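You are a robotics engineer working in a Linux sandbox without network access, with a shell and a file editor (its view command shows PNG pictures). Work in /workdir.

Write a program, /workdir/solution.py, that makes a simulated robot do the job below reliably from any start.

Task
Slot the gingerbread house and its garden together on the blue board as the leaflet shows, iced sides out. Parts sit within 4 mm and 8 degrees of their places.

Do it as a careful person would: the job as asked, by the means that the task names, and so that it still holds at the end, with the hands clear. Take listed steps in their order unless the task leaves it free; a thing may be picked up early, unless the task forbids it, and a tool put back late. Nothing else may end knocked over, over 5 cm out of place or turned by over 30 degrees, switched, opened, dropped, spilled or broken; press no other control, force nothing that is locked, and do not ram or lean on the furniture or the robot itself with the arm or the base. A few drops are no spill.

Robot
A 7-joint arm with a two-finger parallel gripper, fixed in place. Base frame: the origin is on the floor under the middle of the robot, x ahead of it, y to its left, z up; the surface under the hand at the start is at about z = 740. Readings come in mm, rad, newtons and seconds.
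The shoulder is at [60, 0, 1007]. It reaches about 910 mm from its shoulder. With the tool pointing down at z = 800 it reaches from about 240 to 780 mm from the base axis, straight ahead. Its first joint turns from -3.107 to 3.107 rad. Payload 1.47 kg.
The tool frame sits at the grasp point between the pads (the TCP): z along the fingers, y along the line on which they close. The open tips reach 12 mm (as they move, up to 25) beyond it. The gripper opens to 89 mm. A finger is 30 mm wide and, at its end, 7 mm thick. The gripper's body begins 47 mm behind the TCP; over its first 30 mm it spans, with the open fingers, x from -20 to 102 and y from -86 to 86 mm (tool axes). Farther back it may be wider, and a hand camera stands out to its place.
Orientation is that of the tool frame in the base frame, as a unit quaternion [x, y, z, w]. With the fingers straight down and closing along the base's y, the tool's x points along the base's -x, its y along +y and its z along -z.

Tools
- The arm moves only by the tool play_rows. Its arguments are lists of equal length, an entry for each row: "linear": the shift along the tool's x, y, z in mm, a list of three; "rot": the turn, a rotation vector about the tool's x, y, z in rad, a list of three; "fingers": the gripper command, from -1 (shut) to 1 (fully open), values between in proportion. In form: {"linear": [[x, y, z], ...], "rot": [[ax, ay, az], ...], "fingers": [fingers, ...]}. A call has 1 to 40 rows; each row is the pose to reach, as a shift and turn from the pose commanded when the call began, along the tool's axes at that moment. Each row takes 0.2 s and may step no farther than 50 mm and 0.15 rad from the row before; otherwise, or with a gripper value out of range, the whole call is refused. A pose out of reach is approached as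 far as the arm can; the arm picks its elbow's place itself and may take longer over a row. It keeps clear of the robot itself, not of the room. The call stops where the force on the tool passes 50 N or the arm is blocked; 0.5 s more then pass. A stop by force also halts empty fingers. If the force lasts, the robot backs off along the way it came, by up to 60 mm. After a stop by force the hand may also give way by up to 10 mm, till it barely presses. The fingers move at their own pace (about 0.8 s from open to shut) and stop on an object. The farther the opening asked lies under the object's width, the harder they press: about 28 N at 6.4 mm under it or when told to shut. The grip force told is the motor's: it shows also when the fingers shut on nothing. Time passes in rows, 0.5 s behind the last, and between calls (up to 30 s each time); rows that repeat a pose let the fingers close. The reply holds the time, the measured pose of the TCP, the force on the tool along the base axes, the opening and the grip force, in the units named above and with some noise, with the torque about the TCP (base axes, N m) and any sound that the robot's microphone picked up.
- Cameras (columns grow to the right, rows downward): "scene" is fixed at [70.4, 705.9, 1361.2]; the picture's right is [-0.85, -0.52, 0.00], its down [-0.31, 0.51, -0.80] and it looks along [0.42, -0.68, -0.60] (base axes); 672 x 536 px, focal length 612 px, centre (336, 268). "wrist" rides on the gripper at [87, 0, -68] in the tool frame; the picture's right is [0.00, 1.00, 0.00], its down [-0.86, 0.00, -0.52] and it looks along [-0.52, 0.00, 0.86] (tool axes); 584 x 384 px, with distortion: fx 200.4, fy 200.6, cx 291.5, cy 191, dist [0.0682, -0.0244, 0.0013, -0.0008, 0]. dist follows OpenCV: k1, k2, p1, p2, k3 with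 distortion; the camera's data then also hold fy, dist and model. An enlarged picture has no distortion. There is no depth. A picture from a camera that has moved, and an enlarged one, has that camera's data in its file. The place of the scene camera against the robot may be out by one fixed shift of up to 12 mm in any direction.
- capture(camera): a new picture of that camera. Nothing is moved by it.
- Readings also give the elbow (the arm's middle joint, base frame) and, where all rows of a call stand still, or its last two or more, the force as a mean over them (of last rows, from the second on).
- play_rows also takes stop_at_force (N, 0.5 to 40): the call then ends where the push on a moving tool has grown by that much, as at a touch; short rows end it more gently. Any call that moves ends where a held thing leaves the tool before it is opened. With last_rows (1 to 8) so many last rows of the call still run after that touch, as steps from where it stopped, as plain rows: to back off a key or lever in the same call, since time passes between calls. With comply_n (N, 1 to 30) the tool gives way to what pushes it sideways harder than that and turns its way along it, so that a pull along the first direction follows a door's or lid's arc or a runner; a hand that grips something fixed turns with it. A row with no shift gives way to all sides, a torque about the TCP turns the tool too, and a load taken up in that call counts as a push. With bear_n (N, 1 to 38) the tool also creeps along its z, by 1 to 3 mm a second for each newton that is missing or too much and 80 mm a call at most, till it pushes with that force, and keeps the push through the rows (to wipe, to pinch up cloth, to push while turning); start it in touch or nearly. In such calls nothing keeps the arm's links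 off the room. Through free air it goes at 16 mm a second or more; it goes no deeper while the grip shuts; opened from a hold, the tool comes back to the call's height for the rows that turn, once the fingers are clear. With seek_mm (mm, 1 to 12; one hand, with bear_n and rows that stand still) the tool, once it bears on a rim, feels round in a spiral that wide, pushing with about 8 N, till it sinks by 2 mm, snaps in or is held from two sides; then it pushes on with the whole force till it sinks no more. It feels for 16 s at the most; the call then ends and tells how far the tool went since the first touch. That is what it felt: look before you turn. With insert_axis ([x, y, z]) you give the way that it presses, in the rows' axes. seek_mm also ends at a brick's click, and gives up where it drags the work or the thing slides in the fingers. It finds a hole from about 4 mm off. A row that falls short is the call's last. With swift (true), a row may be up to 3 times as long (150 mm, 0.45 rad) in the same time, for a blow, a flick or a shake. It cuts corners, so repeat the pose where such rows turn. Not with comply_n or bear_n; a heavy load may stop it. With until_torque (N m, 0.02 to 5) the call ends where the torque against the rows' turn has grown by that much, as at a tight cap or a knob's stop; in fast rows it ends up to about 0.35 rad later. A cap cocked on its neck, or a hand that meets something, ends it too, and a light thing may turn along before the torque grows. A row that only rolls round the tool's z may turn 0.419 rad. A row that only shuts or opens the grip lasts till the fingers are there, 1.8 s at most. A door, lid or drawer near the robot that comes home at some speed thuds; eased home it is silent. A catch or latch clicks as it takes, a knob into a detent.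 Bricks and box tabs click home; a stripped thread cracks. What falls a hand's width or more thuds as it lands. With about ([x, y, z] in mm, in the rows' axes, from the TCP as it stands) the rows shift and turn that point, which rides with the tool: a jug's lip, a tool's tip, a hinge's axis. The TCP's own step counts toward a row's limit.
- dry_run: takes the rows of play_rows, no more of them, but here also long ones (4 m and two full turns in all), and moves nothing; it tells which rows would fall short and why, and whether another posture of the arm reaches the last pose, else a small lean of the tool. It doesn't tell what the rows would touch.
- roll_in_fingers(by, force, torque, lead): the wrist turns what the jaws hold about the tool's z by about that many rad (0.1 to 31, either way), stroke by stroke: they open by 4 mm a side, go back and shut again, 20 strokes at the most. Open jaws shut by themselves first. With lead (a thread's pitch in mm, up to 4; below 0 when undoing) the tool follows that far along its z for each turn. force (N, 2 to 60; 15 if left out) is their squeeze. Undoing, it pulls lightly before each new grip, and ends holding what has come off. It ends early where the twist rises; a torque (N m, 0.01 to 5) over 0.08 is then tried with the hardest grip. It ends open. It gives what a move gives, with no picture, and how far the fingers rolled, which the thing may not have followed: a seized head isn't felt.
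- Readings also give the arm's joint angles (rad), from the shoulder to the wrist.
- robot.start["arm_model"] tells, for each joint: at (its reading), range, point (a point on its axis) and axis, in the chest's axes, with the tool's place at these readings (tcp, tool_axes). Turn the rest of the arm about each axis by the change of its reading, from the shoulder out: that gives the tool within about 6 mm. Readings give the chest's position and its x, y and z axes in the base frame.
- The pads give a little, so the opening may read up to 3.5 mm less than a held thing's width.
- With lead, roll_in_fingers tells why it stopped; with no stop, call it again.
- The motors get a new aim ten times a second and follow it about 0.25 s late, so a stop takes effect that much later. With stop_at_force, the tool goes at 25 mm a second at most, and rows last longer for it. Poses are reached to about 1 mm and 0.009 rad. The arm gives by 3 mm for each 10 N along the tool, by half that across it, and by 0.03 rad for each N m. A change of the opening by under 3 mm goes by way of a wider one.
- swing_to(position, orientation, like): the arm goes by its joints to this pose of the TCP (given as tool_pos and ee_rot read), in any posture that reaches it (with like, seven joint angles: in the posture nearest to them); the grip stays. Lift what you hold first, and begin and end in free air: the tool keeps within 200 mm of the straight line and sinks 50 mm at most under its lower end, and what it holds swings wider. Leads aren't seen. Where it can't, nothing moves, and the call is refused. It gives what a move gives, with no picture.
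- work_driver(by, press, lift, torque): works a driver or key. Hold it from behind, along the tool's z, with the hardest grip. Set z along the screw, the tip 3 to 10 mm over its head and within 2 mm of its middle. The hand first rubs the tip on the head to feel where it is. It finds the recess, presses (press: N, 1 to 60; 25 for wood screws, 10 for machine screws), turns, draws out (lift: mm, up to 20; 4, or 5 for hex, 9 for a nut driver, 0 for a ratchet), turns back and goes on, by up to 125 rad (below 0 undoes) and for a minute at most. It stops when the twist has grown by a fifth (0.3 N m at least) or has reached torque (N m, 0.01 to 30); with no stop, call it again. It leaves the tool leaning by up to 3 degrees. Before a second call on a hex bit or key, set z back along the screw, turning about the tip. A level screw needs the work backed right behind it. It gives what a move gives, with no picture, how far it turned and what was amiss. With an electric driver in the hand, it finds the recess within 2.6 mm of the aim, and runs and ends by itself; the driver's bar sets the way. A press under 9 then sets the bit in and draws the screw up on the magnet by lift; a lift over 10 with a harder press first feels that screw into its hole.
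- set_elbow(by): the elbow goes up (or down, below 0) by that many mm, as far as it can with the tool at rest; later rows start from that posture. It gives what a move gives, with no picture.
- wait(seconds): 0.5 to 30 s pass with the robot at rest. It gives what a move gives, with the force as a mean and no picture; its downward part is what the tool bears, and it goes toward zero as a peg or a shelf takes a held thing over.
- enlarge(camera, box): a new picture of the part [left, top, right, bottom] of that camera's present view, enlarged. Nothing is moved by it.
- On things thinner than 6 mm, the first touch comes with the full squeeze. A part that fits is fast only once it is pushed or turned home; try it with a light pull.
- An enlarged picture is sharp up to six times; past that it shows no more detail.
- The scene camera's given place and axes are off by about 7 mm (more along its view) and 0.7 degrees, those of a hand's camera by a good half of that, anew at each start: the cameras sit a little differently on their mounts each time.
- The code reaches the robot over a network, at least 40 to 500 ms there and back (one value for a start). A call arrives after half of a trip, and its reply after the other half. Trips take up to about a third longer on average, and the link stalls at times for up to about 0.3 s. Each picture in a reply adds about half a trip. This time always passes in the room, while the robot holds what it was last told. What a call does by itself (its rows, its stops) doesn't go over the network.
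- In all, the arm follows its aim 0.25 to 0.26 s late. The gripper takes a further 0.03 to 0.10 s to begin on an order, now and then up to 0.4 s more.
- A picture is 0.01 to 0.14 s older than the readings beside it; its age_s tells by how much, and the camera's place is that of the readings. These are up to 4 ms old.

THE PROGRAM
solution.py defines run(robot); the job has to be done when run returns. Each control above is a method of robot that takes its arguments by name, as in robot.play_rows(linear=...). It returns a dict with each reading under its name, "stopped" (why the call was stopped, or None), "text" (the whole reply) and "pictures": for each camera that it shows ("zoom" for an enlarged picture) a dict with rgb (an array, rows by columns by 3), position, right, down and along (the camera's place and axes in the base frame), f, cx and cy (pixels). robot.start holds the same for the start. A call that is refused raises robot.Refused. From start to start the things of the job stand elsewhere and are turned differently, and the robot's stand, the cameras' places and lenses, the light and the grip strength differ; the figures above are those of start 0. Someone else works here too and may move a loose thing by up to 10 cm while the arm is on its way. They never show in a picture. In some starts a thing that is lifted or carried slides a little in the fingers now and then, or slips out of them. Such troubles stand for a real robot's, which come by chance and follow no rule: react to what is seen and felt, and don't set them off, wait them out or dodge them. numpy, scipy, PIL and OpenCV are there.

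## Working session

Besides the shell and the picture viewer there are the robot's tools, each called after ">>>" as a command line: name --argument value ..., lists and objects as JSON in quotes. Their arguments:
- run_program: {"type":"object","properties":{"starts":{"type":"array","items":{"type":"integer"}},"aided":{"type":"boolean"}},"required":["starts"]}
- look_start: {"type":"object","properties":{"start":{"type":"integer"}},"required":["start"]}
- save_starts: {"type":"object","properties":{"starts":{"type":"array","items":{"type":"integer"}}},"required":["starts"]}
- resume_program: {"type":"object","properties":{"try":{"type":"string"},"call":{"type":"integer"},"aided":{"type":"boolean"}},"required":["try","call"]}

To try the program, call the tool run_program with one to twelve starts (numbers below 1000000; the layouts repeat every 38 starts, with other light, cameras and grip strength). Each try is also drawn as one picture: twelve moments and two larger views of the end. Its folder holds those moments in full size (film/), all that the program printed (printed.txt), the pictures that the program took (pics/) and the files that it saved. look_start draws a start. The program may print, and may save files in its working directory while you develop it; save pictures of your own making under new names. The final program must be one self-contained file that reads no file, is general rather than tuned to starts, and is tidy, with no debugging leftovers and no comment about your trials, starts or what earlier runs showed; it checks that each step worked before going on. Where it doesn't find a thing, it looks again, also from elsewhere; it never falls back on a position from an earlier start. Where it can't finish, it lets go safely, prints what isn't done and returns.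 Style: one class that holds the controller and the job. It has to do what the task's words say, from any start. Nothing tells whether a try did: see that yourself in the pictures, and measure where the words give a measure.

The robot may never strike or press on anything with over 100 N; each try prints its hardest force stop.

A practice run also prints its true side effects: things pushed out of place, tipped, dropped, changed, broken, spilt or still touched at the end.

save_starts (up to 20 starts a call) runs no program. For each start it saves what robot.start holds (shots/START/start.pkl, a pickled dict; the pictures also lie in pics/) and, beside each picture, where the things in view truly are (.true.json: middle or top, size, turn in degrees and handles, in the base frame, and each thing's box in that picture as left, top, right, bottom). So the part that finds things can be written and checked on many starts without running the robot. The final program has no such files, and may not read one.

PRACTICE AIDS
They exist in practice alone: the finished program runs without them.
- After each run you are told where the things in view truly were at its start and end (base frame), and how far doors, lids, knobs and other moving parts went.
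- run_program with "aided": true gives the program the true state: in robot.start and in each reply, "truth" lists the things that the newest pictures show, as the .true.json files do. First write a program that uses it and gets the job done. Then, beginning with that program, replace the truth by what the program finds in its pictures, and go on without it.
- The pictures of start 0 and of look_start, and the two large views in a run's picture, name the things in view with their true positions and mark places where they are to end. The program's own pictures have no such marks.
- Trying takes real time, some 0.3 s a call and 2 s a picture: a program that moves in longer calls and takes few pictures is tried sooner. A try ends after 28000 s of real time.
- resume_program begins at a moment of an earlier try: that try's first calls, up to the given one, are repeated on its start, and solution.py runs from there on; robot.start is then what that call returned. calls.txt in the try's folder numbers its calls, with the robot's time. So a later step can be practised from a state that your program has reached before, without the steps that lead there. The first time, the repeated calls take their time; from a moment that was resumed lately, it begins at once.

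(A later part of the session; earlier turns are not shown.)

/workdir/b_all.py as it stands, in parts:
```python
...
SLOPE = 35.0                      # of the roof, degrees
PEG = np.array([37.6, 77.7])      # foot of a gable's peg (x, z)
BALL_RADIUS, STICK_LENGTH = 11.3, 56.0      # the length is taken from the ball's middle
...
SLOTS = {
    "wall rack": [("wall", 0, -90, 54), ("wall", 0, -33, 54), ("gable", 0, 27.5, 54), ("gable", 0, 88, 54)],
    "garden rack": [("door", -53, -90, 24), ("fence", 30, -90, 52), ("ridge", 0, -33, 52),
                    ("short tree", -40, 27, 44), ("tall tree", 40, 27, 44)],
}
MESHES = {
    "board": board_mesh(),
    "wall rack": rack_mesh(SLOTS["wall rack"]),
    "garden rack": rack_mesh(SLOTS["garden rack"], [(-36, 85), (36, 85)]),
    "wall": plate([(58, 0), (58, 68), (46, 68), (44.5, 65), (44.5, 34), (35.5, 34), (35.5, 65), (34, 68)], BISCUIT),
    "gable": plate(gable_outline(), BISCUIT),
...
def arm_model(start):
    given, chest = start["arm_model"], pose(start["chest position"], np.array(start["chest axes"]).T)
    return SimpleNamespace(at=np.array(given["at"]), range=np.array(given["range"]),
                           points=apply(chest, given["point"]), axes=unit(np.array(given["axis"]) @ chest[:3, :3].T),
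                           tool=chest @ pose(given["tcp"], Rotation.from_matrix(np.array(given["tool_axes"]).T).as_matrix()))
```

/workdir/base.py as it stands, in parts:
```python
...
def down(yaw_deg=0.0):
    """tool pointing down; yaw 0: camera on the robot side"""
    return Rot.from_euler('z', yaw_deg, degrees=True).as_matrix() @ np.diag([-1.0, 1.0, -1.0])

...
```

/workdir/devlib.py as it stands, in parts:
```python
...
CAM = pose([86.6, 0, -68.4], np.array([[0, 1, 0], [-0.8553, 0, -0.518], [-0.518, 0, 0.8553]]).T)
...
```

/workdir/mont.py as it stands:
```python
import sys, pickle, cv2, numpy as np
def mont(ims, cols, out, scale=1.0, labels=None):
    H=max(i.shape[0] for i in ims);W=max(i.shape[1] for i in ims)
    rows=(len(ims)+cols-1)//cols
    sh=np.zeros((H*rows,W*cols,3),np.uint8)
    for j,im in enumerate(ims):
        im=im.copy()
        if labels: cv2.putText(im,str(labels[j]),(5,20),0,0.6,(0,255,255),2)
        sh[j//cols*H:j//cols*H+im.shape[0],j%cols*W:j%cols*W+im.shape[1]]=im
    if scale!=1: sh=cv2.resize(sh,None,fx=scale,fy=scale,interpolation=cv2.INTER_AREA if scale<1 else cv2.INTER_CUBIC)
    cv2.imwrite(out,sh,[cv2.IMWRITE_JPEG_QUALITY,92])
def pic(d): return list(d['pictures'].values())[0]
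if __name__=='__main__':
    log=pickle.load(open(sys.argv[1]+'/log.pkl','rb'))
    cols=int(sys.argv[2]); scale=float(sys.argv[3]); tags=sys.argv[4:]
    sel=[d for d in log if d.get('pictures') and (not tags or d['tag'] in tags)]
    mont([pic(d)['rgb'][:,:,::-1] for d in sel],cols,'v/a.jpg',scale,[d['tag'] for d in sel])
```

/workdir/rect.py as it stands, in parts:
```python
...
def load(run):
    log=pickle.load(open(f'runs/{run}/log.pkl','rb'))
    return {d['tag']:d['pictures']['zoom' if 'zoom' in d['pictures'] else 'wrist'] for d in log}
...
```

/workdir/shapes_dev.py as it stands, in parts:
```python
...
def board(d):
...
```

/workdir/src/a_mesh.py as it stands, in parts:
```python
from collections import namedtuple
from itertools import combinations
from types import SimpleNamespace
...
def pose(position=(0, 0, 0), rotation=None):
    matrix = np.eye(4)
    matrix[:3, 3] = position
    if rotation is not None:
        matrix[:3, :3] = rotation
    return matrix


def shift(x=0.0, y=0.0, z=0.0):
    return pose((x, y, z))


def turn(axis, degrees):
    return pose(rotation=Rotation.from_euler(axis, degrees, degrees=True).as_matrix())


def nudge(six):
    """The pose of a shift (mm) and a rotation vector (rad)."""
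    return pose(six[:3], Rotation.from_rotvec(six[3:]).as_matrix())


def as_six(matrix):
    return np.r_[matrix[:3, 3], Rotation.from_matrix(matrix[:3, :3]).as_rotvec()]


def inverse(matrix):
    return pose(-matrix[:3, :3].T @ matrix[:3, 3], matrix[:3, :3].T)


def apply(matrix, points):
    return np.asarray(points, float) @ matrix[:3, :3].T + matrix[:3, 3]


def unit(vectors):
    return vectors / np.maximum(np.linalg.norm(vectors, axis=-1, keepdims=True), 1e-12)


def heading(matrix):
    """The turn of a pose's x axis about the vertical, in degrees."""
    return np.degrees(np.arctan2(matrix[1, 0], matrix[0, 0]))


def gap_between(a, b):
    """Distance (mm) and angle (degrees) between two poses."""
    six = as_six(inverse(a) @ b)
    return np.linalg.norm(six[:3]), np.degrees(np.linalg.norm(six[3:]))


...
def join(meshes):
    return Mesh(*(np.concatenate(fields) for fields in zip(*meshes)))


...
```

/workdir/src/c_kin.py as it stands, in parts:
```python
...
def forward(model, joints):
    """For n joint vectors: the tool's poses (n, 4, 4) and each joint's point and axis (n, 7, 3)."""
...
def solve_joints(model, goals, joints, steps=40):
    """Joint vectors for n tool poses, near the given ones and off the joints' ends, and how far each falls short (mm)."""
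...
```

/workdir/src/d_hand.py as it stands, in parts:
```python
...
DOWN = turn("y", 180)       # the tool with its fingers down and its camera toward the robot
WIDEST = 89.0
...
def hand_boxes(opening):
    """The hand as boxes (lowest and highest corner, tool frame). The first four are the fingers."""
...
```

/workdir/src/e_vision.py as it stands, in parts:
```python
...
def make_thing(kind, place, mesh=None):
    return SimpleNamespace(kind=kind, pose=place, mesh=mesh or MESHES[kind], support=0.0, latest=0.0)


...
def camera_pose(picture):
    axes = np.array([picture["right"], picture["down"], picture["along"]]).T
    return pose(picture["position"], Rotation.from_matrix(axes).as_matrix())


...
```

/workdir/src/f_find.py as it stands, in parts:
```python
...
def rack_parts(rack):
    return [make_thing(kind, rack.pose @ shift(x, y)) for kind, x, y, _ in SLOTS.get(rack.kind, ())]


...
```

View /workdir/v/a.jpg

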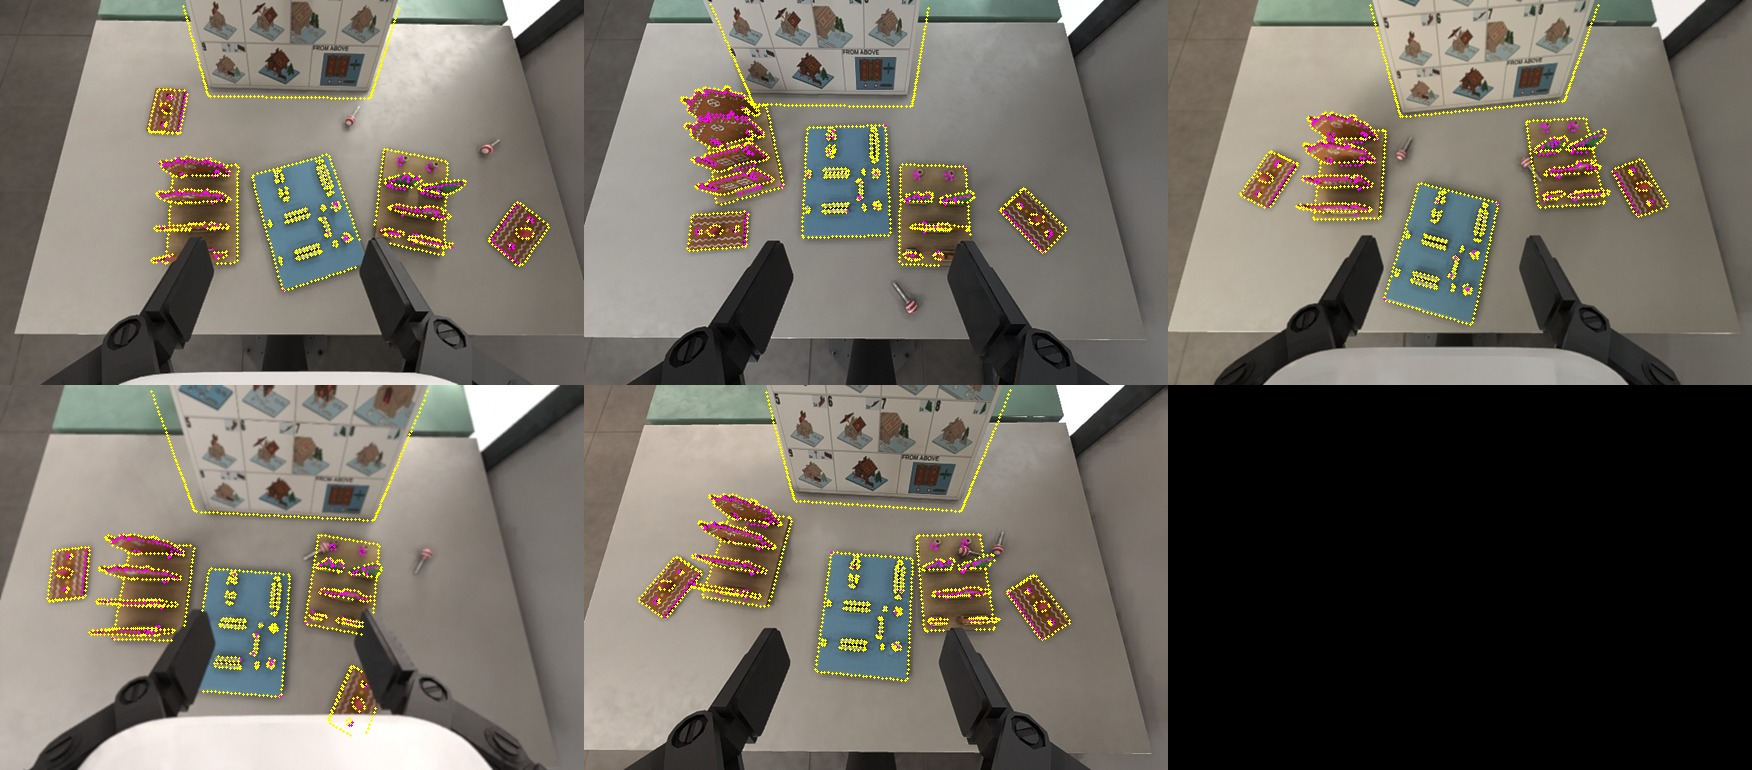

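```bash
cd /workdir && cat > t4.py <<'E'
from devlib import *
for s in (3,14):
    log=pickle.load(open(f'runs/011_start{s}/log.pkl','rb'))
    for d in log:
        pc=d['pictures'].get('zoom') or d['pictures']['wrist']
        L=inverse(pose(d['p'],d['R']))@camera_pose(pc); print(s,d['tag'],as_six(inverse(CAM)@L)*[1,1,1,57.3,57.3,57.3],pc['f'],pc['cx'],pc['cy'],pc['rgb'].shape,pc.get('age_s'))
m=arm_model(log[0]); print(m.points,m.axes,m.range,m.tool)
print(log[0]['pictures']['wrist'].keys())
E
python3 t4.py; cat runs/011_start3/calls.txt | head -8 | cut -c1-250
```

```text
3 start [-0.3  -0.17 -0.1   0.05 -0.04  0.03] 200.4 291.5 191.0 (384, 584, 3) 0.075
3 o36 [ 0.46 -0.04  0.05  0.14 -0.03 -0.06] 190.1 286.8 194.1 (385, 584, 3) 0.068
3 o0 [ 0.31 -0.48 -0.04  0.06  0.    0.01] 190.1 286.8 194.1 (385, 584, 3) 0.093
3 o-36 [ 0.34 -0.63  0.46  0.05  0.06 -0.  ] 190.1 286.8 194.1 (385, 584, 3) 0.087
3 b0 [ 0.57 -0.19  0.05  0.04  0.01  0.03] 555.9 292.9 195.4 (385, 584, 3) 0.088
3 b1 [ 0.25 -0.26 -0.16  0.09  0.01  0.  ] 593.5 293.0 194.1 (385, 584, 3) 0.069
3 b2 [ 0.03 -0.19  0.12  0.07 -0.    0.01] 589.2 293.0 195.5 (385, 584, 3) 0.086
3 b3 [-0.15  0.46  0.02 -0.02 -0.06 -0.08] 593.5 293.0 194.1 (385, 584, 3) 0.07
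14 start [-0.1   0.45  0.04  0.02  0.05  0.06] 200.4 291.5 191.0 (384, 584, 3) 0.083
14 o-36 [-0.34 -0.76 -0.17  0.11 -0.07  0.01] 190.1 286.8 194.1 (385, 584, 3) 0.102
14 o0 [-0.11 -0.82  0.3   0.12 -0.11 -0.07] 190.1 286.8 194.1 (385, 584, 3) 0.105
14 o36 [ 0.01 -0.74 -0.13  0.12 -0.08 -0.06] 190.1 286.8 194.1 (385, 584, 3) 0.091
14 b0 [-0.28 -1.08  0.08  0.07 -0.04 -0.03] 552.2 292.9 194.1 (385, 584, 3) 0.088
14 b1 [-0.4  -0.    0.4  -0.1  -0.05  0.01] 593.5 293.0 194.1 (385, 584, 3) 0.1
14 b2 [-0.11 -0.29 -0.03  0.11 -0.08  0.  ] 589.2 293.0 195.5 (385, 584, 3) 0.084
14 b3 [ 0.34  0.1   0.01  0.2   0.08 -0.04] 589.2 295.8 195.5 (385, 584, 3) 0.11
[[  60.1     0.19 1007.  ]
 [  60.1     0.19 1007.  ]
 [  85.94  213.68 1206.  ]
 [ 129.84  191.37 1224.2 ]
 [ 404.1   -21.38 1277.5 ]
 [ 404.1   -21.38 1277.5 ]
 [ 456.78  -76.09 1180.5 ]] [[ 0.    0.    1.  ]
 [ 0.99 -0.12  0.  ]
 [ 0.09  0.73  0.68]
 [ 0.54  0.54 -0.65]
 [ 0.69 -0.72 -0.02]
 [ 0.72  0.69  0.  ]
 [-0.    0.   -1.  ]] [[-3.05  3.05]
 [-2.02  2.06]
 [-3.05  3.05]
 [-0.05  3.16]
 [-3.05  3.05]
 [-1.66  3.11]
 [-3.05  3.05]] [[  -1.     -0.     -0.    456.78]
 [  -0.      1.      0.    -76.09]
 [   0.      0.     -1.   1030.7 ]
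 [   0.      0.      0.      1.  ]]
dict_keys(['position', 'right', 'down', 'along', 'f', 'cx', 'cy', 'fy', 'dist', 'model', 'age_s', 'rgb'])
1 3.4 s swing_to
2 4.6 s wait
3 4.8 s enlarge
4 6.6 s swing_to
5 7.8 s wait
6 8.0 s enlarge
7 9.9 s swing_to
8 11.2 s wait
```

```bash
cd /workdir && cat >> src/c_kin.py <<'E'


def beyond_reach(model, tools):
    """By how many mm the arm is too short for tool poses (below 0: to spare)."""
    hub = tools[..., :3, 3] - 247 * tools[..., :3, 2] - model.points[1]
    along = (hub * tools[..., :3, 2]).sum(axis=-1)
    aside = np.sqrt(np.maximum((hub ** 2).sum(axis=-1) - along ** 2, 0))
    return np.hypot(along, aside - 76) - 649


def within_reach(model, tool, spare=14):
    """The tool pose, drawn toward the robot as far as it takes to reach it."""
    inward = np.r_[unit(model.points[1, :2] - tool[:2, 3]), 0]
    tools = np.tile(tool, (100, 1, 1))
    tools[:, :3, 3] += np.arange(100)[:, None] * 4 * inward
    return tools[(beyond_reach(model, tools) < -spare).argmax()]


def posture(model, tool, near=None):
    """The handiest joint angles for a tool pose, and their cost (infinite if there are none)."""
    bearing = np.arctan2(*(tool[:2, 3] - 150 * tool[:2, 2] - model.points[1, :2])[::-1])
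    seeds = [(bearing + swivel, 0.2, -swivel, 1.8, 0, 1.2, roll) for swivel in (0, -0.6, 0.6) for roll in (-2.3, 0, 2.3)]
    joints, short = solve_joints(model, np.tile(tool, (len(seeds), 1, 1)), seeds)
    margins = np.minimum(joints - model.range[:, 0], model.range[:, 1] - joints)
    costs = 0.4 * np.abs(joints[:, [2, 4]]).sum(axis=1) + 5 * np.maximum(0.35 - margins, 0).sum(axis=1)
    if near is not None:
        costs += 0.1 * np.abs(joints - near).sum(axis=1)
    costs[short > 1.5] = np.inf
    return joints[costs.argmin()], costs.min()
E
cat >> src/d_hand.py <<'E'


def box_corners(boxes):
    return np.concatenate([np.where(high, boxes[:, 1], boxes[:, 0]) for high in product((False, True), repeat=3)])


def box_gaps(boxes, points):
    """For each box the least distance to any of some points, along the boxes' axes; 30 mm at the most."""
    points = points[((points > boxes.min(axis=(0, 1)) - 30) & (points < boxes.max(axis=(0, 1)) + 30)).all(axis=1)]
    return np.maximum(boxes[:, None, 0] - points, points - boxes[:, None, 1]).max(axis=2).min(axis=1, initial=30)


def surface_points(mesh, spacing):
    """Points all over a mesh, closer together along its edges."""
    a, b, c = mesh.triangles.transpose(1, 0, 2)
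    areas = np.linalg.norm(np.cross(b - a, c - a), axis=1) / 2
    chance = np.random.default_rng(0)
    faces = chance.choice(len(areas), int(areas.sum() / spacing ** 2), p=areas / areas.sum())
    inner = (mesh.triangles[faces] * chance.dirichlet((1, 1, 1), len(faces))[..., None]).sum(axis=1)
    rims = [np.linspace(p, q, int(2 * np.linalg.norm(q - p) / spacing) + 1, endpoint=False) for p, q in mesh.edges]
    points = np.concatenate([inner, *rims])
    return points[np.unique((2 * points / spacing).round(), axis=0, return_index=True)[1]]
E
sed -i 's/^from itertools import combinations/from itertools import combinations, product/' src/a_mesh.py
cat > src/g_steps.py <<'E'


# ---------------------------------------------------------------- the leaflet's steps, and how to hold each part

STEPS = [
    ("wall", shift(-70, 22) @ turn("z", -90)),
    ("wall", shift(10, 22) @ turn("z", 90)),
    ("gable", shift(-30, -18)),
    ("gable", shift(-30, 62) @ turn("z", 180)),
    ("door", shift(-30, -26.5)),
    ("ridge", shift(-30, 22, 80) @ turn("z", 90)),
    ("roof", shift(-30 - PEG[0], 22, PEG[1]) @ turn("y", -SLOPE)),
    ("roof", shift(-30 + PEG[0], 22, PEG[1]) @ turn("y", SLOPE)),
    ("short tree", shift(86, 35)),
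    ("tall tree", shift(86, 35) @ turn("z", 90)),
    ("lollipop", shift(-66, -68, STICK_LENGTH)),
    ("lollipop", shift(6, -68, STICK_LENGTH)),
    ("fence", shift(76, -66)),
]

# width: between the pads. tips: height of the fingertips on the part. entry: height over its place at which it first
# meets something. push: the most that it is pushed with. symmetry: the turn that leaves it the same. mate: what it
# slots into, apart from the board.
Handling = namedtuple("Handling", "width tips entry push symmetry mate")
HANDLING = {
    "wall": Handling(7, 35, 12, 10, 360, None),
    "gable": Handling(7, 60, 68, 10, 360, "wall"),
    "door": Handling(30, 17.5, 12, 6, 360, "gable"),
    "ridge": Handling(7, 25, 20, 10, 180, "gable"),
    "roof": Handling(21, 10.5, 13.5, 5, 180, "gable"),
    "short tree": Handling(7, 25, 12, 10, 180, None),
    "tall tree": Handling(7, 64, 60, 8, 180, "short tree"),
    "lollipop": Handling(2 * BALL_RADIUS, 0, 16, 4, 15, None),
    "fence": Handling(7, 16, 12, 10, 360, None),
}


def pinch(tilt, pad_x, pad_z=25.0):
    """The tool pointing down, tilted about its closing line (camera up), with a point of its pads at the origin."""
    return turn("y", tilt) @ DOWN @ shift(-pad_x, 0, -pad_z)


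def grasps(thing):
    """The tool poses from which a part can be gripped as it stands, each with a cost."""
    tips, at = HANDLING[thing.kind].tips, thing.pose
    if thing.kind == "lollipop":
        ball = shift(*at[:3, 3]) @ turn("z", np.degrees(np.arctan2(at[1, 2], at[0, 2])))
        found = [(ball @ turn("z", skew) @ pinch(tilt, -9.7 * np.sign(tilt), 18.7 - 2 * (tilt == 0)), abs(skew) / 25)
                 for skew in (0, -12, 12, -25, 25) for tilt in range(-48, 57, 8)]
    elif thing.kind == "roof":
        found = [(at @ turn("z", yaw) @ shift(z=tips + rise) @ pinch(tilt, pad_x), tilt / 30)
                 for yaw in range(0, 360, 15) for tilt, pad_x, rise in ((0, 0, 0), (12, -8, 1.5), (24, -11.5, 1.7), (35, -12.5, 2))]
    elif thing.kind == "door":
        found = [(at @ shift(0, 3.5, tips + rise) @ turn("z", 90) @ pinch(-tilt, -16), rise / 4)
                 for tilt, rise in ((13, 0), (24, 3))]
    else:
        found = [(at @ shift(-0.2 * tilt, 0, tips + 0.27 * abs(tilt)) @ pinch(tilt, 0), abs(tilt) / 40)
                 for tilt in (0, -10, 10, -20, 20, -30, 30)]
    return found + [(tool @ turn("z", 180), cost + (thing.kind == "door")) for tool, cost in found]


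def lift_direction(thing):
    return thing.pose[:3, 2] if thing.pose[2, 2] > 0.7 else np.array([0.0, 0.0, 1.0])


def lean(tools):
    """Degrees between a tool's z and straight down."""
    return np.degrees(np.arccos(np.clip(-tools[..., 2, 2], -1, 1)))


def misfit(kind, actual, wanted):
    """How far (mm, degrees) a part is from a pose, by its middle and allowing for its symmetry."""
    middle = shift(*np.mean([MESHES[kind].edges.min(axis=(0, 1)), MESHES[kind].edges.max(axis=(0, 1))], axis=0))
    if kind == "lollipop":
        return (gap_between(actual @ middle, wanted @ middle)[0],
                np.degrees(np.arccos(min(actual[:3, 2] @ wanted[:3, 2], 1))))
    return min((gap_between(actual @ middle, wanted @ turn("z", yaw) @ middle)
                for yaw in range(0, 360, HANDLING[kind].symmetry)), key=lambda gap: gap[1])
E
cat > src/h_job.py <<'E'


class Trouble(Exception):
    """A step didn't work."""


class HouseBuilder:
    """Finds the kit with the hand's camera and slots it together."""

    def __init__(self, robot):
        self.robot = robot
        self.model = arm_model(robot.start)
        self.note(robot.start)
        self.aim, self.opening = self.tool, WIDEST
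        self.lenses = [as_six(inverse(self.tool) @ camera_pose(robot.start["pictures"]["wrist"]))]
        self.mount = SimpleNamespace(pose=np.eye(4))
        self.table = 740.0
        self.board, self.things = None, []
        self.held, self.grip = None, None       # the part in the fingers and its pose in the tool's frame
        self.skins = {}

    # ------------------------------------------------------------ moving

    def note(self, reply):
        self.reply, self.joints = reply, np.array(reply["joint angles"])
        self.tool = pose(reply["tool_pos"], Rotation.from_quat(reply["ee_rot"]).as_matrix())

    def follow(self, poses, step=30.0, **options):
        """Takes the tool straight from pose to pose, in rows of the given lengths. Tells whether it got there."""
        rows = [self.aim]
        for goal, length in zip(poses, np.broadcast_to(step, len(poses))):
            start, six = rows[-1], as_six(inverse(rows[-1]) @ goal)
            count = max(1, int(np.ceil(max(np.linalg.norm(six[:3]) / length, np.linalg.norm(six[3:]) / 0.1))))
            rows += [start @ nudge(six * (k + 1) / count) for k in range(count)]
        for first in range(1, len(rows), 40):
            sixes = np.array([as_six(inverse(self.aim) @ row) for row in rows[first:first + 40]])
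            self.note(self.robot.play_rows(linear=sixes[:, :3].tolist(), rot=sixes[:, 3:].tolist(),
                                           fingers=[2 * self.opening / WIDEST - 1] * len(sixes), **options))
            if self.reply["stopped"]:
                self.aim = self.tool
                return False
            self.aim = self.aim @ nudge(sixes[-1])
        return True

    def set_fingers(self, opening):
        if opening != self.opening:
            self.opening = opening
            self.follow([self.aim] * 3)

    def swing(self, tool, joints, splits=3):
        """Takes the tool to a pose by the joints, in two halves over a higher point if the straight way isn't free."""
        way = forward(self.model, np.linspace(self.joints, joints, 25))[0]
        spots = way[:, :3, 3]
        astray = np.linalg.norm(np.cross(spots - spots[0], unit(spots[-1] - spots[0])), axis=1).max()
        sag = min(self.lowest(way[0]), self.lowest(way[-1])) - min(map(self.lowest, way))
        if splits and (astray > 150 or sag > 20 or self.clearance(way[2:-2], self.opening, self.held, self.grip) < 12):
            middle = (self.joints + joints) / 2 - (0, 0.05 * splits, 0, 0, 0, 0, 0)
            self.swing(forward(self.model, middle)[0][0], middle, splits - 1)
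            return self.swing(tool, joints, splits - 1)
        try:
            self.note(self.robot.swing_to(position=tool[:3, 3].tolist(), like=joints.tolist(),
                                          orientation=Rotation.from_matrix(tool[:3, :3]).as_quat().tolist()))
        except self.robot.Refused as refusal:
            raise Trouble(f"the arm found no way ({refusal})")
        self.aim = self.tool if self.reply["stopped"] else tool
        if self.reply["stopped"]:
            raise Trouble(f"a swing was stopped ({self.reply['stopped']})")

    def withdraw(self):
        """Raises the hand, and what it holds, over everything on the table."""
        rise = self.rise(self.aim, self.held, self.grip)
        if rise:
            self.follow(rise, 40)

    # ------------------------------------------------------------ planning

    def skin(self, thing):
        if thing.kind not in self.skins:
            self.skins[thing.kind] = surface_points(thing.mesh, 12 if thing.kind == "leaflet" else 6)
        return self.skins[thing.kind]

    def lowest(self, tool, load=None, grip=None):
        """The height of the lowest point of the hand and its load."""
        load, grip = (load, grip) if load else (self.held, self.grip)
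        points = box_corners(hand_boxes(30))
        if load:
            points = np.r_[points, apply(grip, load.mesh.edges[:, 0])]
        return (points @ tool[2, :3]).min() + tool[2, 3]

    def rise(self, tool, load=None, grip=None):
        """The way from a tool pose up to the height at which the hand travels."""
        height = self.table + 180 - self.lowest(tool, load, grip)
        return [within_reach(self.model, shift(z=z) @ tool)
                for z in np.linspace(0, height, int(np.ceil(height / 25)) + 1)[1:]] if height > 1 else []

    def clearance(self, tools, opening, load=None, grip=None, ignore=None):
        """The least gap between the hand and its load at some poses and all else. Gaps at the fingers count fourfold."""
        others = [thing for thing in self.things if thing is not load and thing is not ignore]
        points = np.concatenate([np.zeros((0, 3))] + [apply(thing.pose, self.skin(thing)) for thing in others])
        sides = [thing.pose[1, 3] for thing in self.things] + [-350, 350]
        boxes = hand_boxes(opening)
        weights, corners, least = np.where(np.arange(len(boxes)) < 4, 4, 1), box_corners(boxes), np.inf
        for tool in tools:
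            placed = apply(tool, corners)
            gaps = np.minimum(box_gaps(boxes, apply(inverse(tool), points)),
                              placed[:, 2].reshape(8, -1).min(axis=0) - self.table)
            least = min(least, (gaps * weights).min())
            if lean(tool) < 180 and placed[:, 2].min() < self.table + 170:
                least = min(least, placed[:, 1].min() - min(sides) + 140, max(sides) + 140 - placed[:, 1].max(),
                            np.linalg.norm(placed[:, :2] - self.model.points[1, :2], axis=1).min() - 130)
            if load:
                box = np.array([[load.mesh.edges.min(axis=(0, 1)), load.mesh.edges.max(axis=(0, 1))]])
                least = min(least, box_gaps(box, apply(inverse(tool @ grip), points))[0])
        return least

    def approach(self, thing, grip, place, offsets, placing):
        """The way between travelling height and the tool pose that holds a part at a place, with its cost.

        The offsets (in the base frame) are the corners of the first stretch; the last of them is where the hand hovers.
        """
        contact = place @ inverse(grip)
        corners = [contact] + [shift(*offset) @ contact for offset in offsets]
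        near = [shift(*(k * (b - a)[:3, 3] / 4)) @ a for a, b in zip(corners, corners[1:]) for k in range(4)]
        rise = self.rise(corners[-1], thing, grip)
        opening, ignore = HANDLING[thing.kind].width + 14, thing if placing else None
        gap = min(self.clearance(near + [corners[-1]] + rise, opening, ignore=ignore),
                  self.clearance(rise[1:], opening, thing, grip) + 3)
        way = SimpleNamespace(cost=np.inf, hover=corners[-1], rise=rise, top=(corners + rise)[-1], joints=None)
        if gap > 3:
            joints, cost = posture(self.model, contact)
            above, short = solve_joints(self.model, np.array([way.hover, way.top]), [joints, joints])
            if short.max() < 1.5:
                way.cost, way.joints = cost + 0.5 * max(0, 10 - gap), above[1]
        return way

    def plan(self, thing, places, offsets):
        """The best way to pick a part up and set it down at one of some places; None if there is none."""
        def rough_cost(tool, offset):
            spare = -beyond_reach(self.model, np.array([tool, shift(*offset) @ tool])).max()
            return (lean(tool) / 35) ** 2 + max(0, 25 - spare) / 15 if spare > 5 and lean(tool) < 60 else np.inf

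        lift = [60 * lift_direction(thing)]
        pairs = []
        for k, (tool, cost) in enumerate(grasps(thing)):
            grip, cost = inverse(tool) @ thing.pose, cost + rough_cost(tool, lift[0])
            if cost < np.inf:
                pairs += [(cost + rough_cost(place @ inverse(grip), offsets[-1]), k, grip, place) for place in places
                          if thing.kind != "lollipop" or place[2, 2] < 0.7 or grip[0, 2] < -0.3]
        picks, best = {}, SimpleNamespace(cost=np.inf)
        for cost, k, grip, place in sorted(pairs, key=lambda pair: pair[0]):
            if cost >= best.cost - 0.5:
                break
            if k not in picks:
                picks[k] = self.approach(thing, grip, thing.pose, lift, False)
            if cost + picks[k].cost < best.cost:
                put = self.approach(thing, grip, place, offsets, True)
                if cost + picks[k].cost + put.cost < best.cost:
                    best = SimpleNamespace(cost=cost + picks[k].cost + put.cost, grip=grip, place=place,
                                           pick=picks[k], put=put)
        return best if best.cost < np.inf else None

    def offsets(self, kind, place):
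        """From a part's place to its entry, and on to where it hovers: the door hovers clear of the gable."""
        entry = HANDLING[kind].entry
        stops = [(0, 0, entry + 3), (0, -6, 26)] if kind == "door" else [(0, 0, entry + 3), (0, 0, entry + 14)]
        return [place[:3, :3] @ stop for stop in stops]
E
cat > t5.py <<'E'
import glob, pickle, time, sys, json
exec(''.join(open(f).read() for f in sorted(glob.glob('/workdir/src/[a-h]_*.py'))))
np.set_printoptions(precision=1, suppress=True, linewidth=200)
NAMES={'house board':'board','gingerbread side wall':'wall','gingerbread gable':'gable','gingerbread roof panel':'roof','striped lollipop':'lollipop','chimney ridge':'ridge','biscuit door':'door','gingerbread fence':'fence','short tree half':'short tree','tall tree half':'tall tree'}
def layout(s):
    T={}
    for f in glob.glob(f'shots/{s}/pics/*.true.json'):
        d=json.load(open(f)); d=d if isinstance(d,list) else d.get('things',d)
        for x in d: T[(x['name'],tuple(x['centre']))]=x
    things=[]
    for x in T.values():
        k=NAMES.get(x['name']); c=x['centre']; R=turn('z',x['yaw'])
        if x['name']=='biscuit rack': k='wall rack' if x['size'][2]<24 else 'garden rack'
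        if k is None: continue
        if k=='lollipop': P=shift(*c)@R@turn('x',x['tilt'])@shift(z=22.5)
        else: P=shift(c[0],c[1],{'board':752,'roof':740}.get(k,750))@R
        things.append(make_thing(k,P))
    for rk in SLOTS:
        if not any(t.kind==rk for t in things):
            for kind,x,y,_ in SLOTS[rk][::-1]:
                c=[t for t in things if t.kind==kind]
                if len(c)==sum(q[0]==kind for q in SLOTS[rk]):
                    t=max(c,key=lambda t:t.pose[:3,3]@t.pose[:3,1]); things.append(make_thing(rk,t.pose@shift(-x,-y))); break
    racks=[t for t in things if t.kind in SLOTS]
    things=[t for t in things if t.kind in ('board','roof','lollipop',*SLOTS)]+[p for r in racks for p in rack_parts(r)]
    return things
if __name__=='__main__':
  for s in map(int,sys.argv[1:]):
    start=pickle.load(open(f'shots/{s}/start.pkl','rb'))
    B=HouseBuilder(SimpleNamespace(start=start)); B.things=layout(s); B.board=[t for t in B.things if t.kind=='board'][0]
    out=[]; done=[]; t0=time.time()
    for kind,place in STEPS:
        c=[t for t in B.things if t.kind==kind and not any(t is d for d in done)]
        if not c: out.append(kind[:4]+':?'); continue
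        P=B.board.pose@place; th=c[0]
        p=B.plan(th,[P@turn('z',y) for y in range(0,360,HANDLING[kind].symmetry)],B.offsets(kind,P))
        out.append(kind[:4]+(':%.1f(%d,%d)'%(p.cost,lean(p.pick.hover),lean(p.put.hover)) if p else ':NONE%s'%th.pose[:2,3].round()))
        th.pose=P; done.append(th)
    print(s,B.board.pose[:2,3],round(heading(B.board.pose)),' '.join(out),'%.0fs'%(time.time()-t0),flush=True)
E
ls shots/0 shots/0/pics; python3 t5.py 0 1 2
```

```text
shots/0:
pics
start.pkl

shots/0/pics:
000_scene.json
000_scene.png
000_scene.true.json
000_wrist.json
000_wrist.png
000_wrist.true.json
0 [583.  97.] -90 wall:0.0(0,0) wall:NONE[531. 341.] gabl:0.0(0,0) gabl:0.0(0,0) door:NONE[ 422. -134.] ridg:0.0(0,0) roof:1.1(12,23) roof:1.2(12,23) shor:0.0(0,0) tall:0.0(0,0) loll:3.4(39,41) loll:4.0(39,41) fenc:0.0(0,0) 21s
1 [530.   8.] -99 wall:0.0(0,0) wall:NONE[519. 245.] gabl:0.0(0,0) gabl:0.0(0,0) door:NONE[ 490. -209.] ridg:0.0(0,0) roof:1.1(12,22) roof:1.3(12,22) shor:0.0(0,0) tall:0.0(0,0) loll:NONE[ 675. -404.] loll:3.8(48,32) fenc:0.0(0,0) 13s
2 [476. -26.] -15 wall:0.0(0,0) wall:NONE[524. 263.] gabl:0.0(0,0) gabl:0.0(0,0) door:NONE[ 484. -213.] ridg:0.0(0,0) roof:1.7(23,10) roof:1.1(12,23) shor:0.0(0,0) tall:0.0(0,0) loll:3.2(31,48) loll:3.4(39,40) fenc:0.0(0,0) 17s
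```

```bash
cd /workdir && cat > t6.py <<'E'
from t5 import *
def why(B,tools,opening,ignore=None):
    boxes=hand_boxes(opening); best=(99,)
    for i,tool in enumerate(tools):
        for t in B.things:
            if t is ignore: continue
            g=box_gaps(boxes,apply(inverse(tool)@t.pose,B.skin(t)))*np.where(np.arange(len(boxes))<4,4,1)
            best=min(best,(round(g.min(),1),i,t.kind,int(g.argmin())))
    return best
if __name__=='__main__':
  s=0; start=pickle.load(open(f'shots/{s}/start.pkl','rb'))
  B=HouseBuilder(SimpleNamespace(start=start)); B.things=layout(s); B.board=[t for t in B.things if t.kind=='board'][0]; done=[]
  for kind,place in STEPS[:5]:
    th=[t for t in B.things if t.kind==kind and not any(t is d for d in done)][0]; P=B.board.pose@place
    if kind=='door':
        for tool,c in grasps(th):
            grip=inverse(tool)@th.pose
            print(why(B,[tool],44),why(B,[P@inverse(grip)],44,th),B.approach(th,grip,th.pose,[np.array([0,0,60.])],False).cost,B.approach(th,grip,P,B.offsets(kind,P),True).cost)
    th.pose=P; done.append(th)
E
python3 t6.py
```

```text
(np.float64(17.2), 0, 'door', 5) (np.float64(-0.6), 0, 'wall', 4) 0.19401274670427202 inf
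(np.float64(18.5), 0, 'door', 4) (np.float64(2.0), 0, 'wall', 2) 0.5674577450590298 inf
(np.float64(17.2), 0, 'door', 4) (np.float64(-0.6), 0, 'wall', 4) 0.19397888256927628 inf
(np.float64(18.5), 0, 'door', 5) (np.float64(2.0), 0, 'wall', 2) 0.573641082253747 inf
```

```bash
cd /workdir && python3 - <<'E'
s=open('src/g_steps.py').read()
a=s.index('# width: between'); b=s.index('def pinch')
s=s[:a]+'''# width, opening: between the pads, holding it and clear of it. tips: height of the fingertips on the part.
# entry: height over its place at which it first meets something. push: the most that it is pushed with.
# symmetry: the turn that leaves it the same. mate: what it slots into, apart from the board.
Handling = namedtuple("Handling", "width opening tips entry push symmetry mate")
HANDLING = {
    "wall": Handling(7, 21, 40, 12, 10, 360, None),
    "gable": Handling(7, 21, 60, 68, 10, 360, "wall"),
    "door": Handling(30, 38, 18.5, 12, 6, 360, "gable"),
    "ridge": Handling(7, 21, 27, 20, 10, 180, "gable"),
    "roof": Handling(21, 33, 10.5, 13.5, 5, 180, "gable"),
    "short tree": Handling(7, 21, 25, 12, 10, 180, None),
    "tall tree": Handling(7, 21, 64, 60, 8, 180, "short tree"),
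    "lollipop": Handling(2 * BALL_RADIUS, 33, 0, 16, 4, 15, None),
    "fence": Handling(7, 21, 16, 12, 10, 360, None),
}


'''+s[b:]
s=s.replace("for tilt, rise in ((13, 0), (24, 3))]","for tilt, rise in ((17, 0), (24, 2))]")
s=s.replace('''[(at @ shift(-0.2 * tilt, 0, tips + 0.27 * abs(tilt)) @ pinch(tilt, 0), abs(tilt) / 40)
                 for tilt in (0, -10, 10, -20, 20, -30, 30)]''','''[(at @ shift(-0.2 * tilt, 0, tips + rise + 0.27 * abs(tilt)) @ pinch(tilt, 0), abs(tilt) / 40 + rise / 10)
                 for tilt in (0, -10, 10, -20, 20, -30, 30) for rise in ((0, 5, 10) if thing.kind == "wall" else (0,))]''')
open('src/g_steps.py','w').write(s)
s=open('src/h_job.py').read()
s=s.replace("HANDLING[thing.kind].width + 14","HANDLING[thing.kind].opening")
open('src/h_job.py','w').write(s)
E
(python3 t5.py $(seq 0 18) > f1.txt &  python3 t5.py $(seq 19 37) > f2.txt; wait); cat f1.txt f2.txt | sed -E 's/[a-z]{4}:0\.[0-4]\(0,0\) //g'
```

```text
0 [583.  97.] -90 wall:2.5(0,0) door:4.7(23,23) roof:1.1(12,23) roof:1.2(12,23) loll:3.3(39,41) loll:3.9(39,41) 22s
1 [530.   8.] -99 wall:2.5(0,0) door:4.8(23,23) roof:1.1(12,22) roof:1.3(12,22) loll:NONE[ 675. -404.] loll:3.7(48,32) 10s
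2 [476. -26.] -15 wall:2.6(0,0) door:4.7(24,24) roof:1.7(23,10) roof:1.1(12,23) loll:3.2(31,48) loll:3.4(39,41) 16s
3 [528. -48.] 17 wall:2.5(0,0) door:4.4(23,23) roof:2.8(35,17) roof:1.1(12,22) loll:2.9(39,40) loll:3.0(39,40) 4s
4 [540. -50.] -90 wall:2.5(0,0) door:4.7(23,23) roof:1.2(12,22) roof:1.2(12,23) loll:4.5(23,57) loll:3.8(23,57) 19s
5 [477. -43.] 13 wall:2.5(0,0) door:4.6(23,23) roof:1.8(23,10) roof:1.1(12,22) loll:NONE[ 637. -267.] loll:4.5(39,45) 12s
6 [414. -79.] 15 wall:2.5(0,0) door:4.5(23,23) roof:2.3(23,18) roof:1.1(12,22) loll:3.0(39,40) loll:4.8(39,45) 19s
7 [513. -26.] -4 wall:2.5(0,0) door:4.6(24,24) roof:1.6(12,23) roof:1.1(12,22) loll:3.5(39,40) loll:3.2(31,49) 22s
8 [460.  22.] -14 wall:2.6(0,0) gabl:1.2(9,10) door:4.5(24,24) roof:1.8(23,10) roof:1.1(12,23) tall:0.7(10,10) loll:3.2(39,41) loll:8.3(39,55) 9s
9 [376. -54.] 4 wall:1.0(0,0) wall:2.5(0,0) door:4.4(23,23) roof:3.4(34,0) roof:1.0(12,23) loll:3.6(31,48) loll:NONE[ 732. -310.] 20s
10 [510. -60.] -23 wall:2.6(0,0) gabl:0.6(10,10) gabl:NONE[791. 205.] door:4.4(23,23) roof:1.4(12,23) roof:2.3(24,30) tall:0.6(9,9) loll:3.2(39,40) loll:4.7(48,45) 14s
11 [441.  -4.] -21 wall:2.6(0,0) door:4.6(24,24) roof:2.0(23,13) roof:1.1(12,23) loll:3.3(39,40) loll:3.2(39,40) 19s
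12 [542. -14.] -95 wall:2.5(0,0) door:4.6(23,23) roof:1.2(11,22) roof:1.2(12,23) loll:5.3(31,52) loll:NONE[ 731. -365.] 8s
13 [525. -89.] -98 wall:2.5(0,0) door:5.3(23,23) roof:1.2(12,22) roof:1.6(23,13) loll:NONE[ 749. -422.] loll:3.8(39,41) 17s
14 [622.  58.] 2 wall:2.6(0,0) gabl:NONE[714. 319.] gabl:NONE[772. 337.] door:5.7(24,24) roof:1.1(12,22) roof:1.5(23,10) loll:6.0(31,49) loll:3.4(39,40) 13s
15 [500. -58.] -98 wall:2.5(0,0) door:4.6(23,23) roof:1.1(12,23) roof:1.6(23,10) loll:4.6(31,49) loll:6.4(24,59) 12s
16 [588.   4.] -87 wall:2.5(0,0) door:4.3(23,24) roof:1.3(12,25) roof:1.2(12,23) loll:NONE[ 775. -269.] loll:NONE[790. -62.] 4s
17 [409. -14.] -19 wall:2.5(0,0) door:4.8(23,23) roof:2.4(24,13) roof:1.1(12,22) loll:3.3(39,40) loll:3.0(39,40) 19s
18 [512.   8.] -5 wall:2.6(0,0) gabl:1.5(20,19) door:4.7(23,23) roof:1.6(12,22) roof:1.0(12,22) loll:7.9(56,33) loll:2.9(39,40) 15s
19 [507. -27.] -165 wall:2.6(0,0) door:4.6(23,23) roof:1.6(23,13) roof:1.2(12,22) loll:4.2(48,44) loll:3.5(39,41) fenc:0.8(9,9) 16s
20 [424.  -2.] 29 wall:2.5(0,0) door:4.4(23,23) roof:2.3(23,18) roof:1.0(12,22) loll:3.6(23,57) loll:3.3(31,48) 18s
21 [527.  58.] -164 wall:2.6(0,0) gabl:0.5(0,0) door:4.8(23,23) roof:2.3(34,0) roof:1.2(12,22) shor:0.8(0,0) loll:3.2(39,40) loll:3.8(31,48) fenc:1.2(9,9) 8s
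22 [466.  90.] -5 wall:2.6(0,0) door:4.5(23,23) roof:1.6(23,10) roof:1.4(12,22) loll:2.5(32,37) loll:NONE[ 637. -342.] 5s
23 [491.   8.] -83 wall:2.5(0,0) door:5.1(23,23) roof:1.2(12,23) roof:1.2(12,22) loll:NONE[ 731. -323.] loll:2.8(32,38) 9s
24 [468. -43.] 174 wall:2.5(0,0) door:4.4(23,23) roof:1.0(12,23) roof:1.7(11,25) shor:1.0(9,10) loll:NONE[ 629. -365.] loll:2.7(23,46) fenc:1.1(9,10) 10s
25 [550.   0.] 93 wall:2.6(0,0) door:4.4(24,24) roof:1.1(12,23) roof:1.3(12,23) loll:8.5(24,46) loll:NONE[749. -77.] 5s
26 [489. -85.] -2 wall:2.6(0,0) door:4.5(24,24) roof:1.7(23,10) roof:1.1(12,23) loll:4.6(31,52) loll:3.1(39,40) 14s
27 [559.  67.] 158 wall:2.5(0,0) gabl:3.3(29,29) door:4.3(24,24) roof:1.1(12,22) roof:1.3(12,23) tall:0.6(10,10) loll:3.2(39,40) loll:3.0(39,40) 4s
28 [ 536. -114.] -91 wall:2.6(0,0) door:4.7(23,23) roof:1.2(12,23) roof:1.3(12,22) loll:4.8(48,44) loll:2.5(31,38) 15s
29 [734.  -5.] -92 wall:0.5(9,10) wall:2.7(0,0) gabl:NONE[720. 280.] door:4.6(23,24) ridg:0.5(9,10) roof:1.8(23,18) roof:1.3(12,25) shor:1.0(0,0) tall:0.5(9,10) loll:3.2(39,41) loll:NONE[ 831. -359.] 4s
30 [460. -26.] -166 wall:2.5(0,0) door:4.7(23,23) roof:1.1(12,22) roof:1.3(12,22) loll:2.4(24,46) loll:3.9(48,34) fenc:0.9(0,0) 6s
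31 [ 479. -116.] 163 wall:2.5(0,0) door:4.5(23,23) roof:1.1(12,22) roof:1.4(12,25) shor:0.6(9,9) loll:3.5(23,57) loll:NONE[ 391. -455.] fenc:1.1(0,0) 8s
32 [405. -11.] 10 wall:0.6(0,0) wall:2.5(0,0) door:4.7(23,23) roof:3.0(34,0) roof:1.0(12,23) loll:4.5(23,57) loll:NONE[ 413. -381.] 19s
33 [548. -31.] -179 wall:2.6(0,0) door:4.6(24,24) roof:1.6(24,13) roof:1.2(12,23) shor:0.5(10,10) loll:NONE[ 639. -160.] loll:3.5(39,41) fenc:1.2(10,10) 12s
34 [568.  36.] 176 wall:2.6(0,0) gabl:1.0(10,10) door:4.3(23,23) roof:1.6(23,10) roof:1.1(12,23) shor:0.5(9,9) loll:3.5(39,41) loll:NONE[770. -47.] 9s
35 [499.  52.] 91 wall:2.6(0,0) door:4.2(24,24) roof:1.3(12,22) roof:1.5(12,27) loll:7.0(39,45) loll:NONE[ 519. -178.] 8s
36 [544.  23.] 167 wall:2.5(0,0) door:4.4(23,23) roof:1.1(12,23) roof:2.2(23,24) shor:0.9(9,9) loll:3.3(39,41) loll:NONE[511. -98.] 10s
37 [611.  -5.] -180 wall:2.6(0,0) gabl:0.9(9,9) door:4.5(24,24) roof:2.5(35,0) roof:1.0(12,23) shor:0.5(10,10) loll:NONE[ 736. -291.] loll:3.0(39,41) fenc:0.8(0,0) 5s
```

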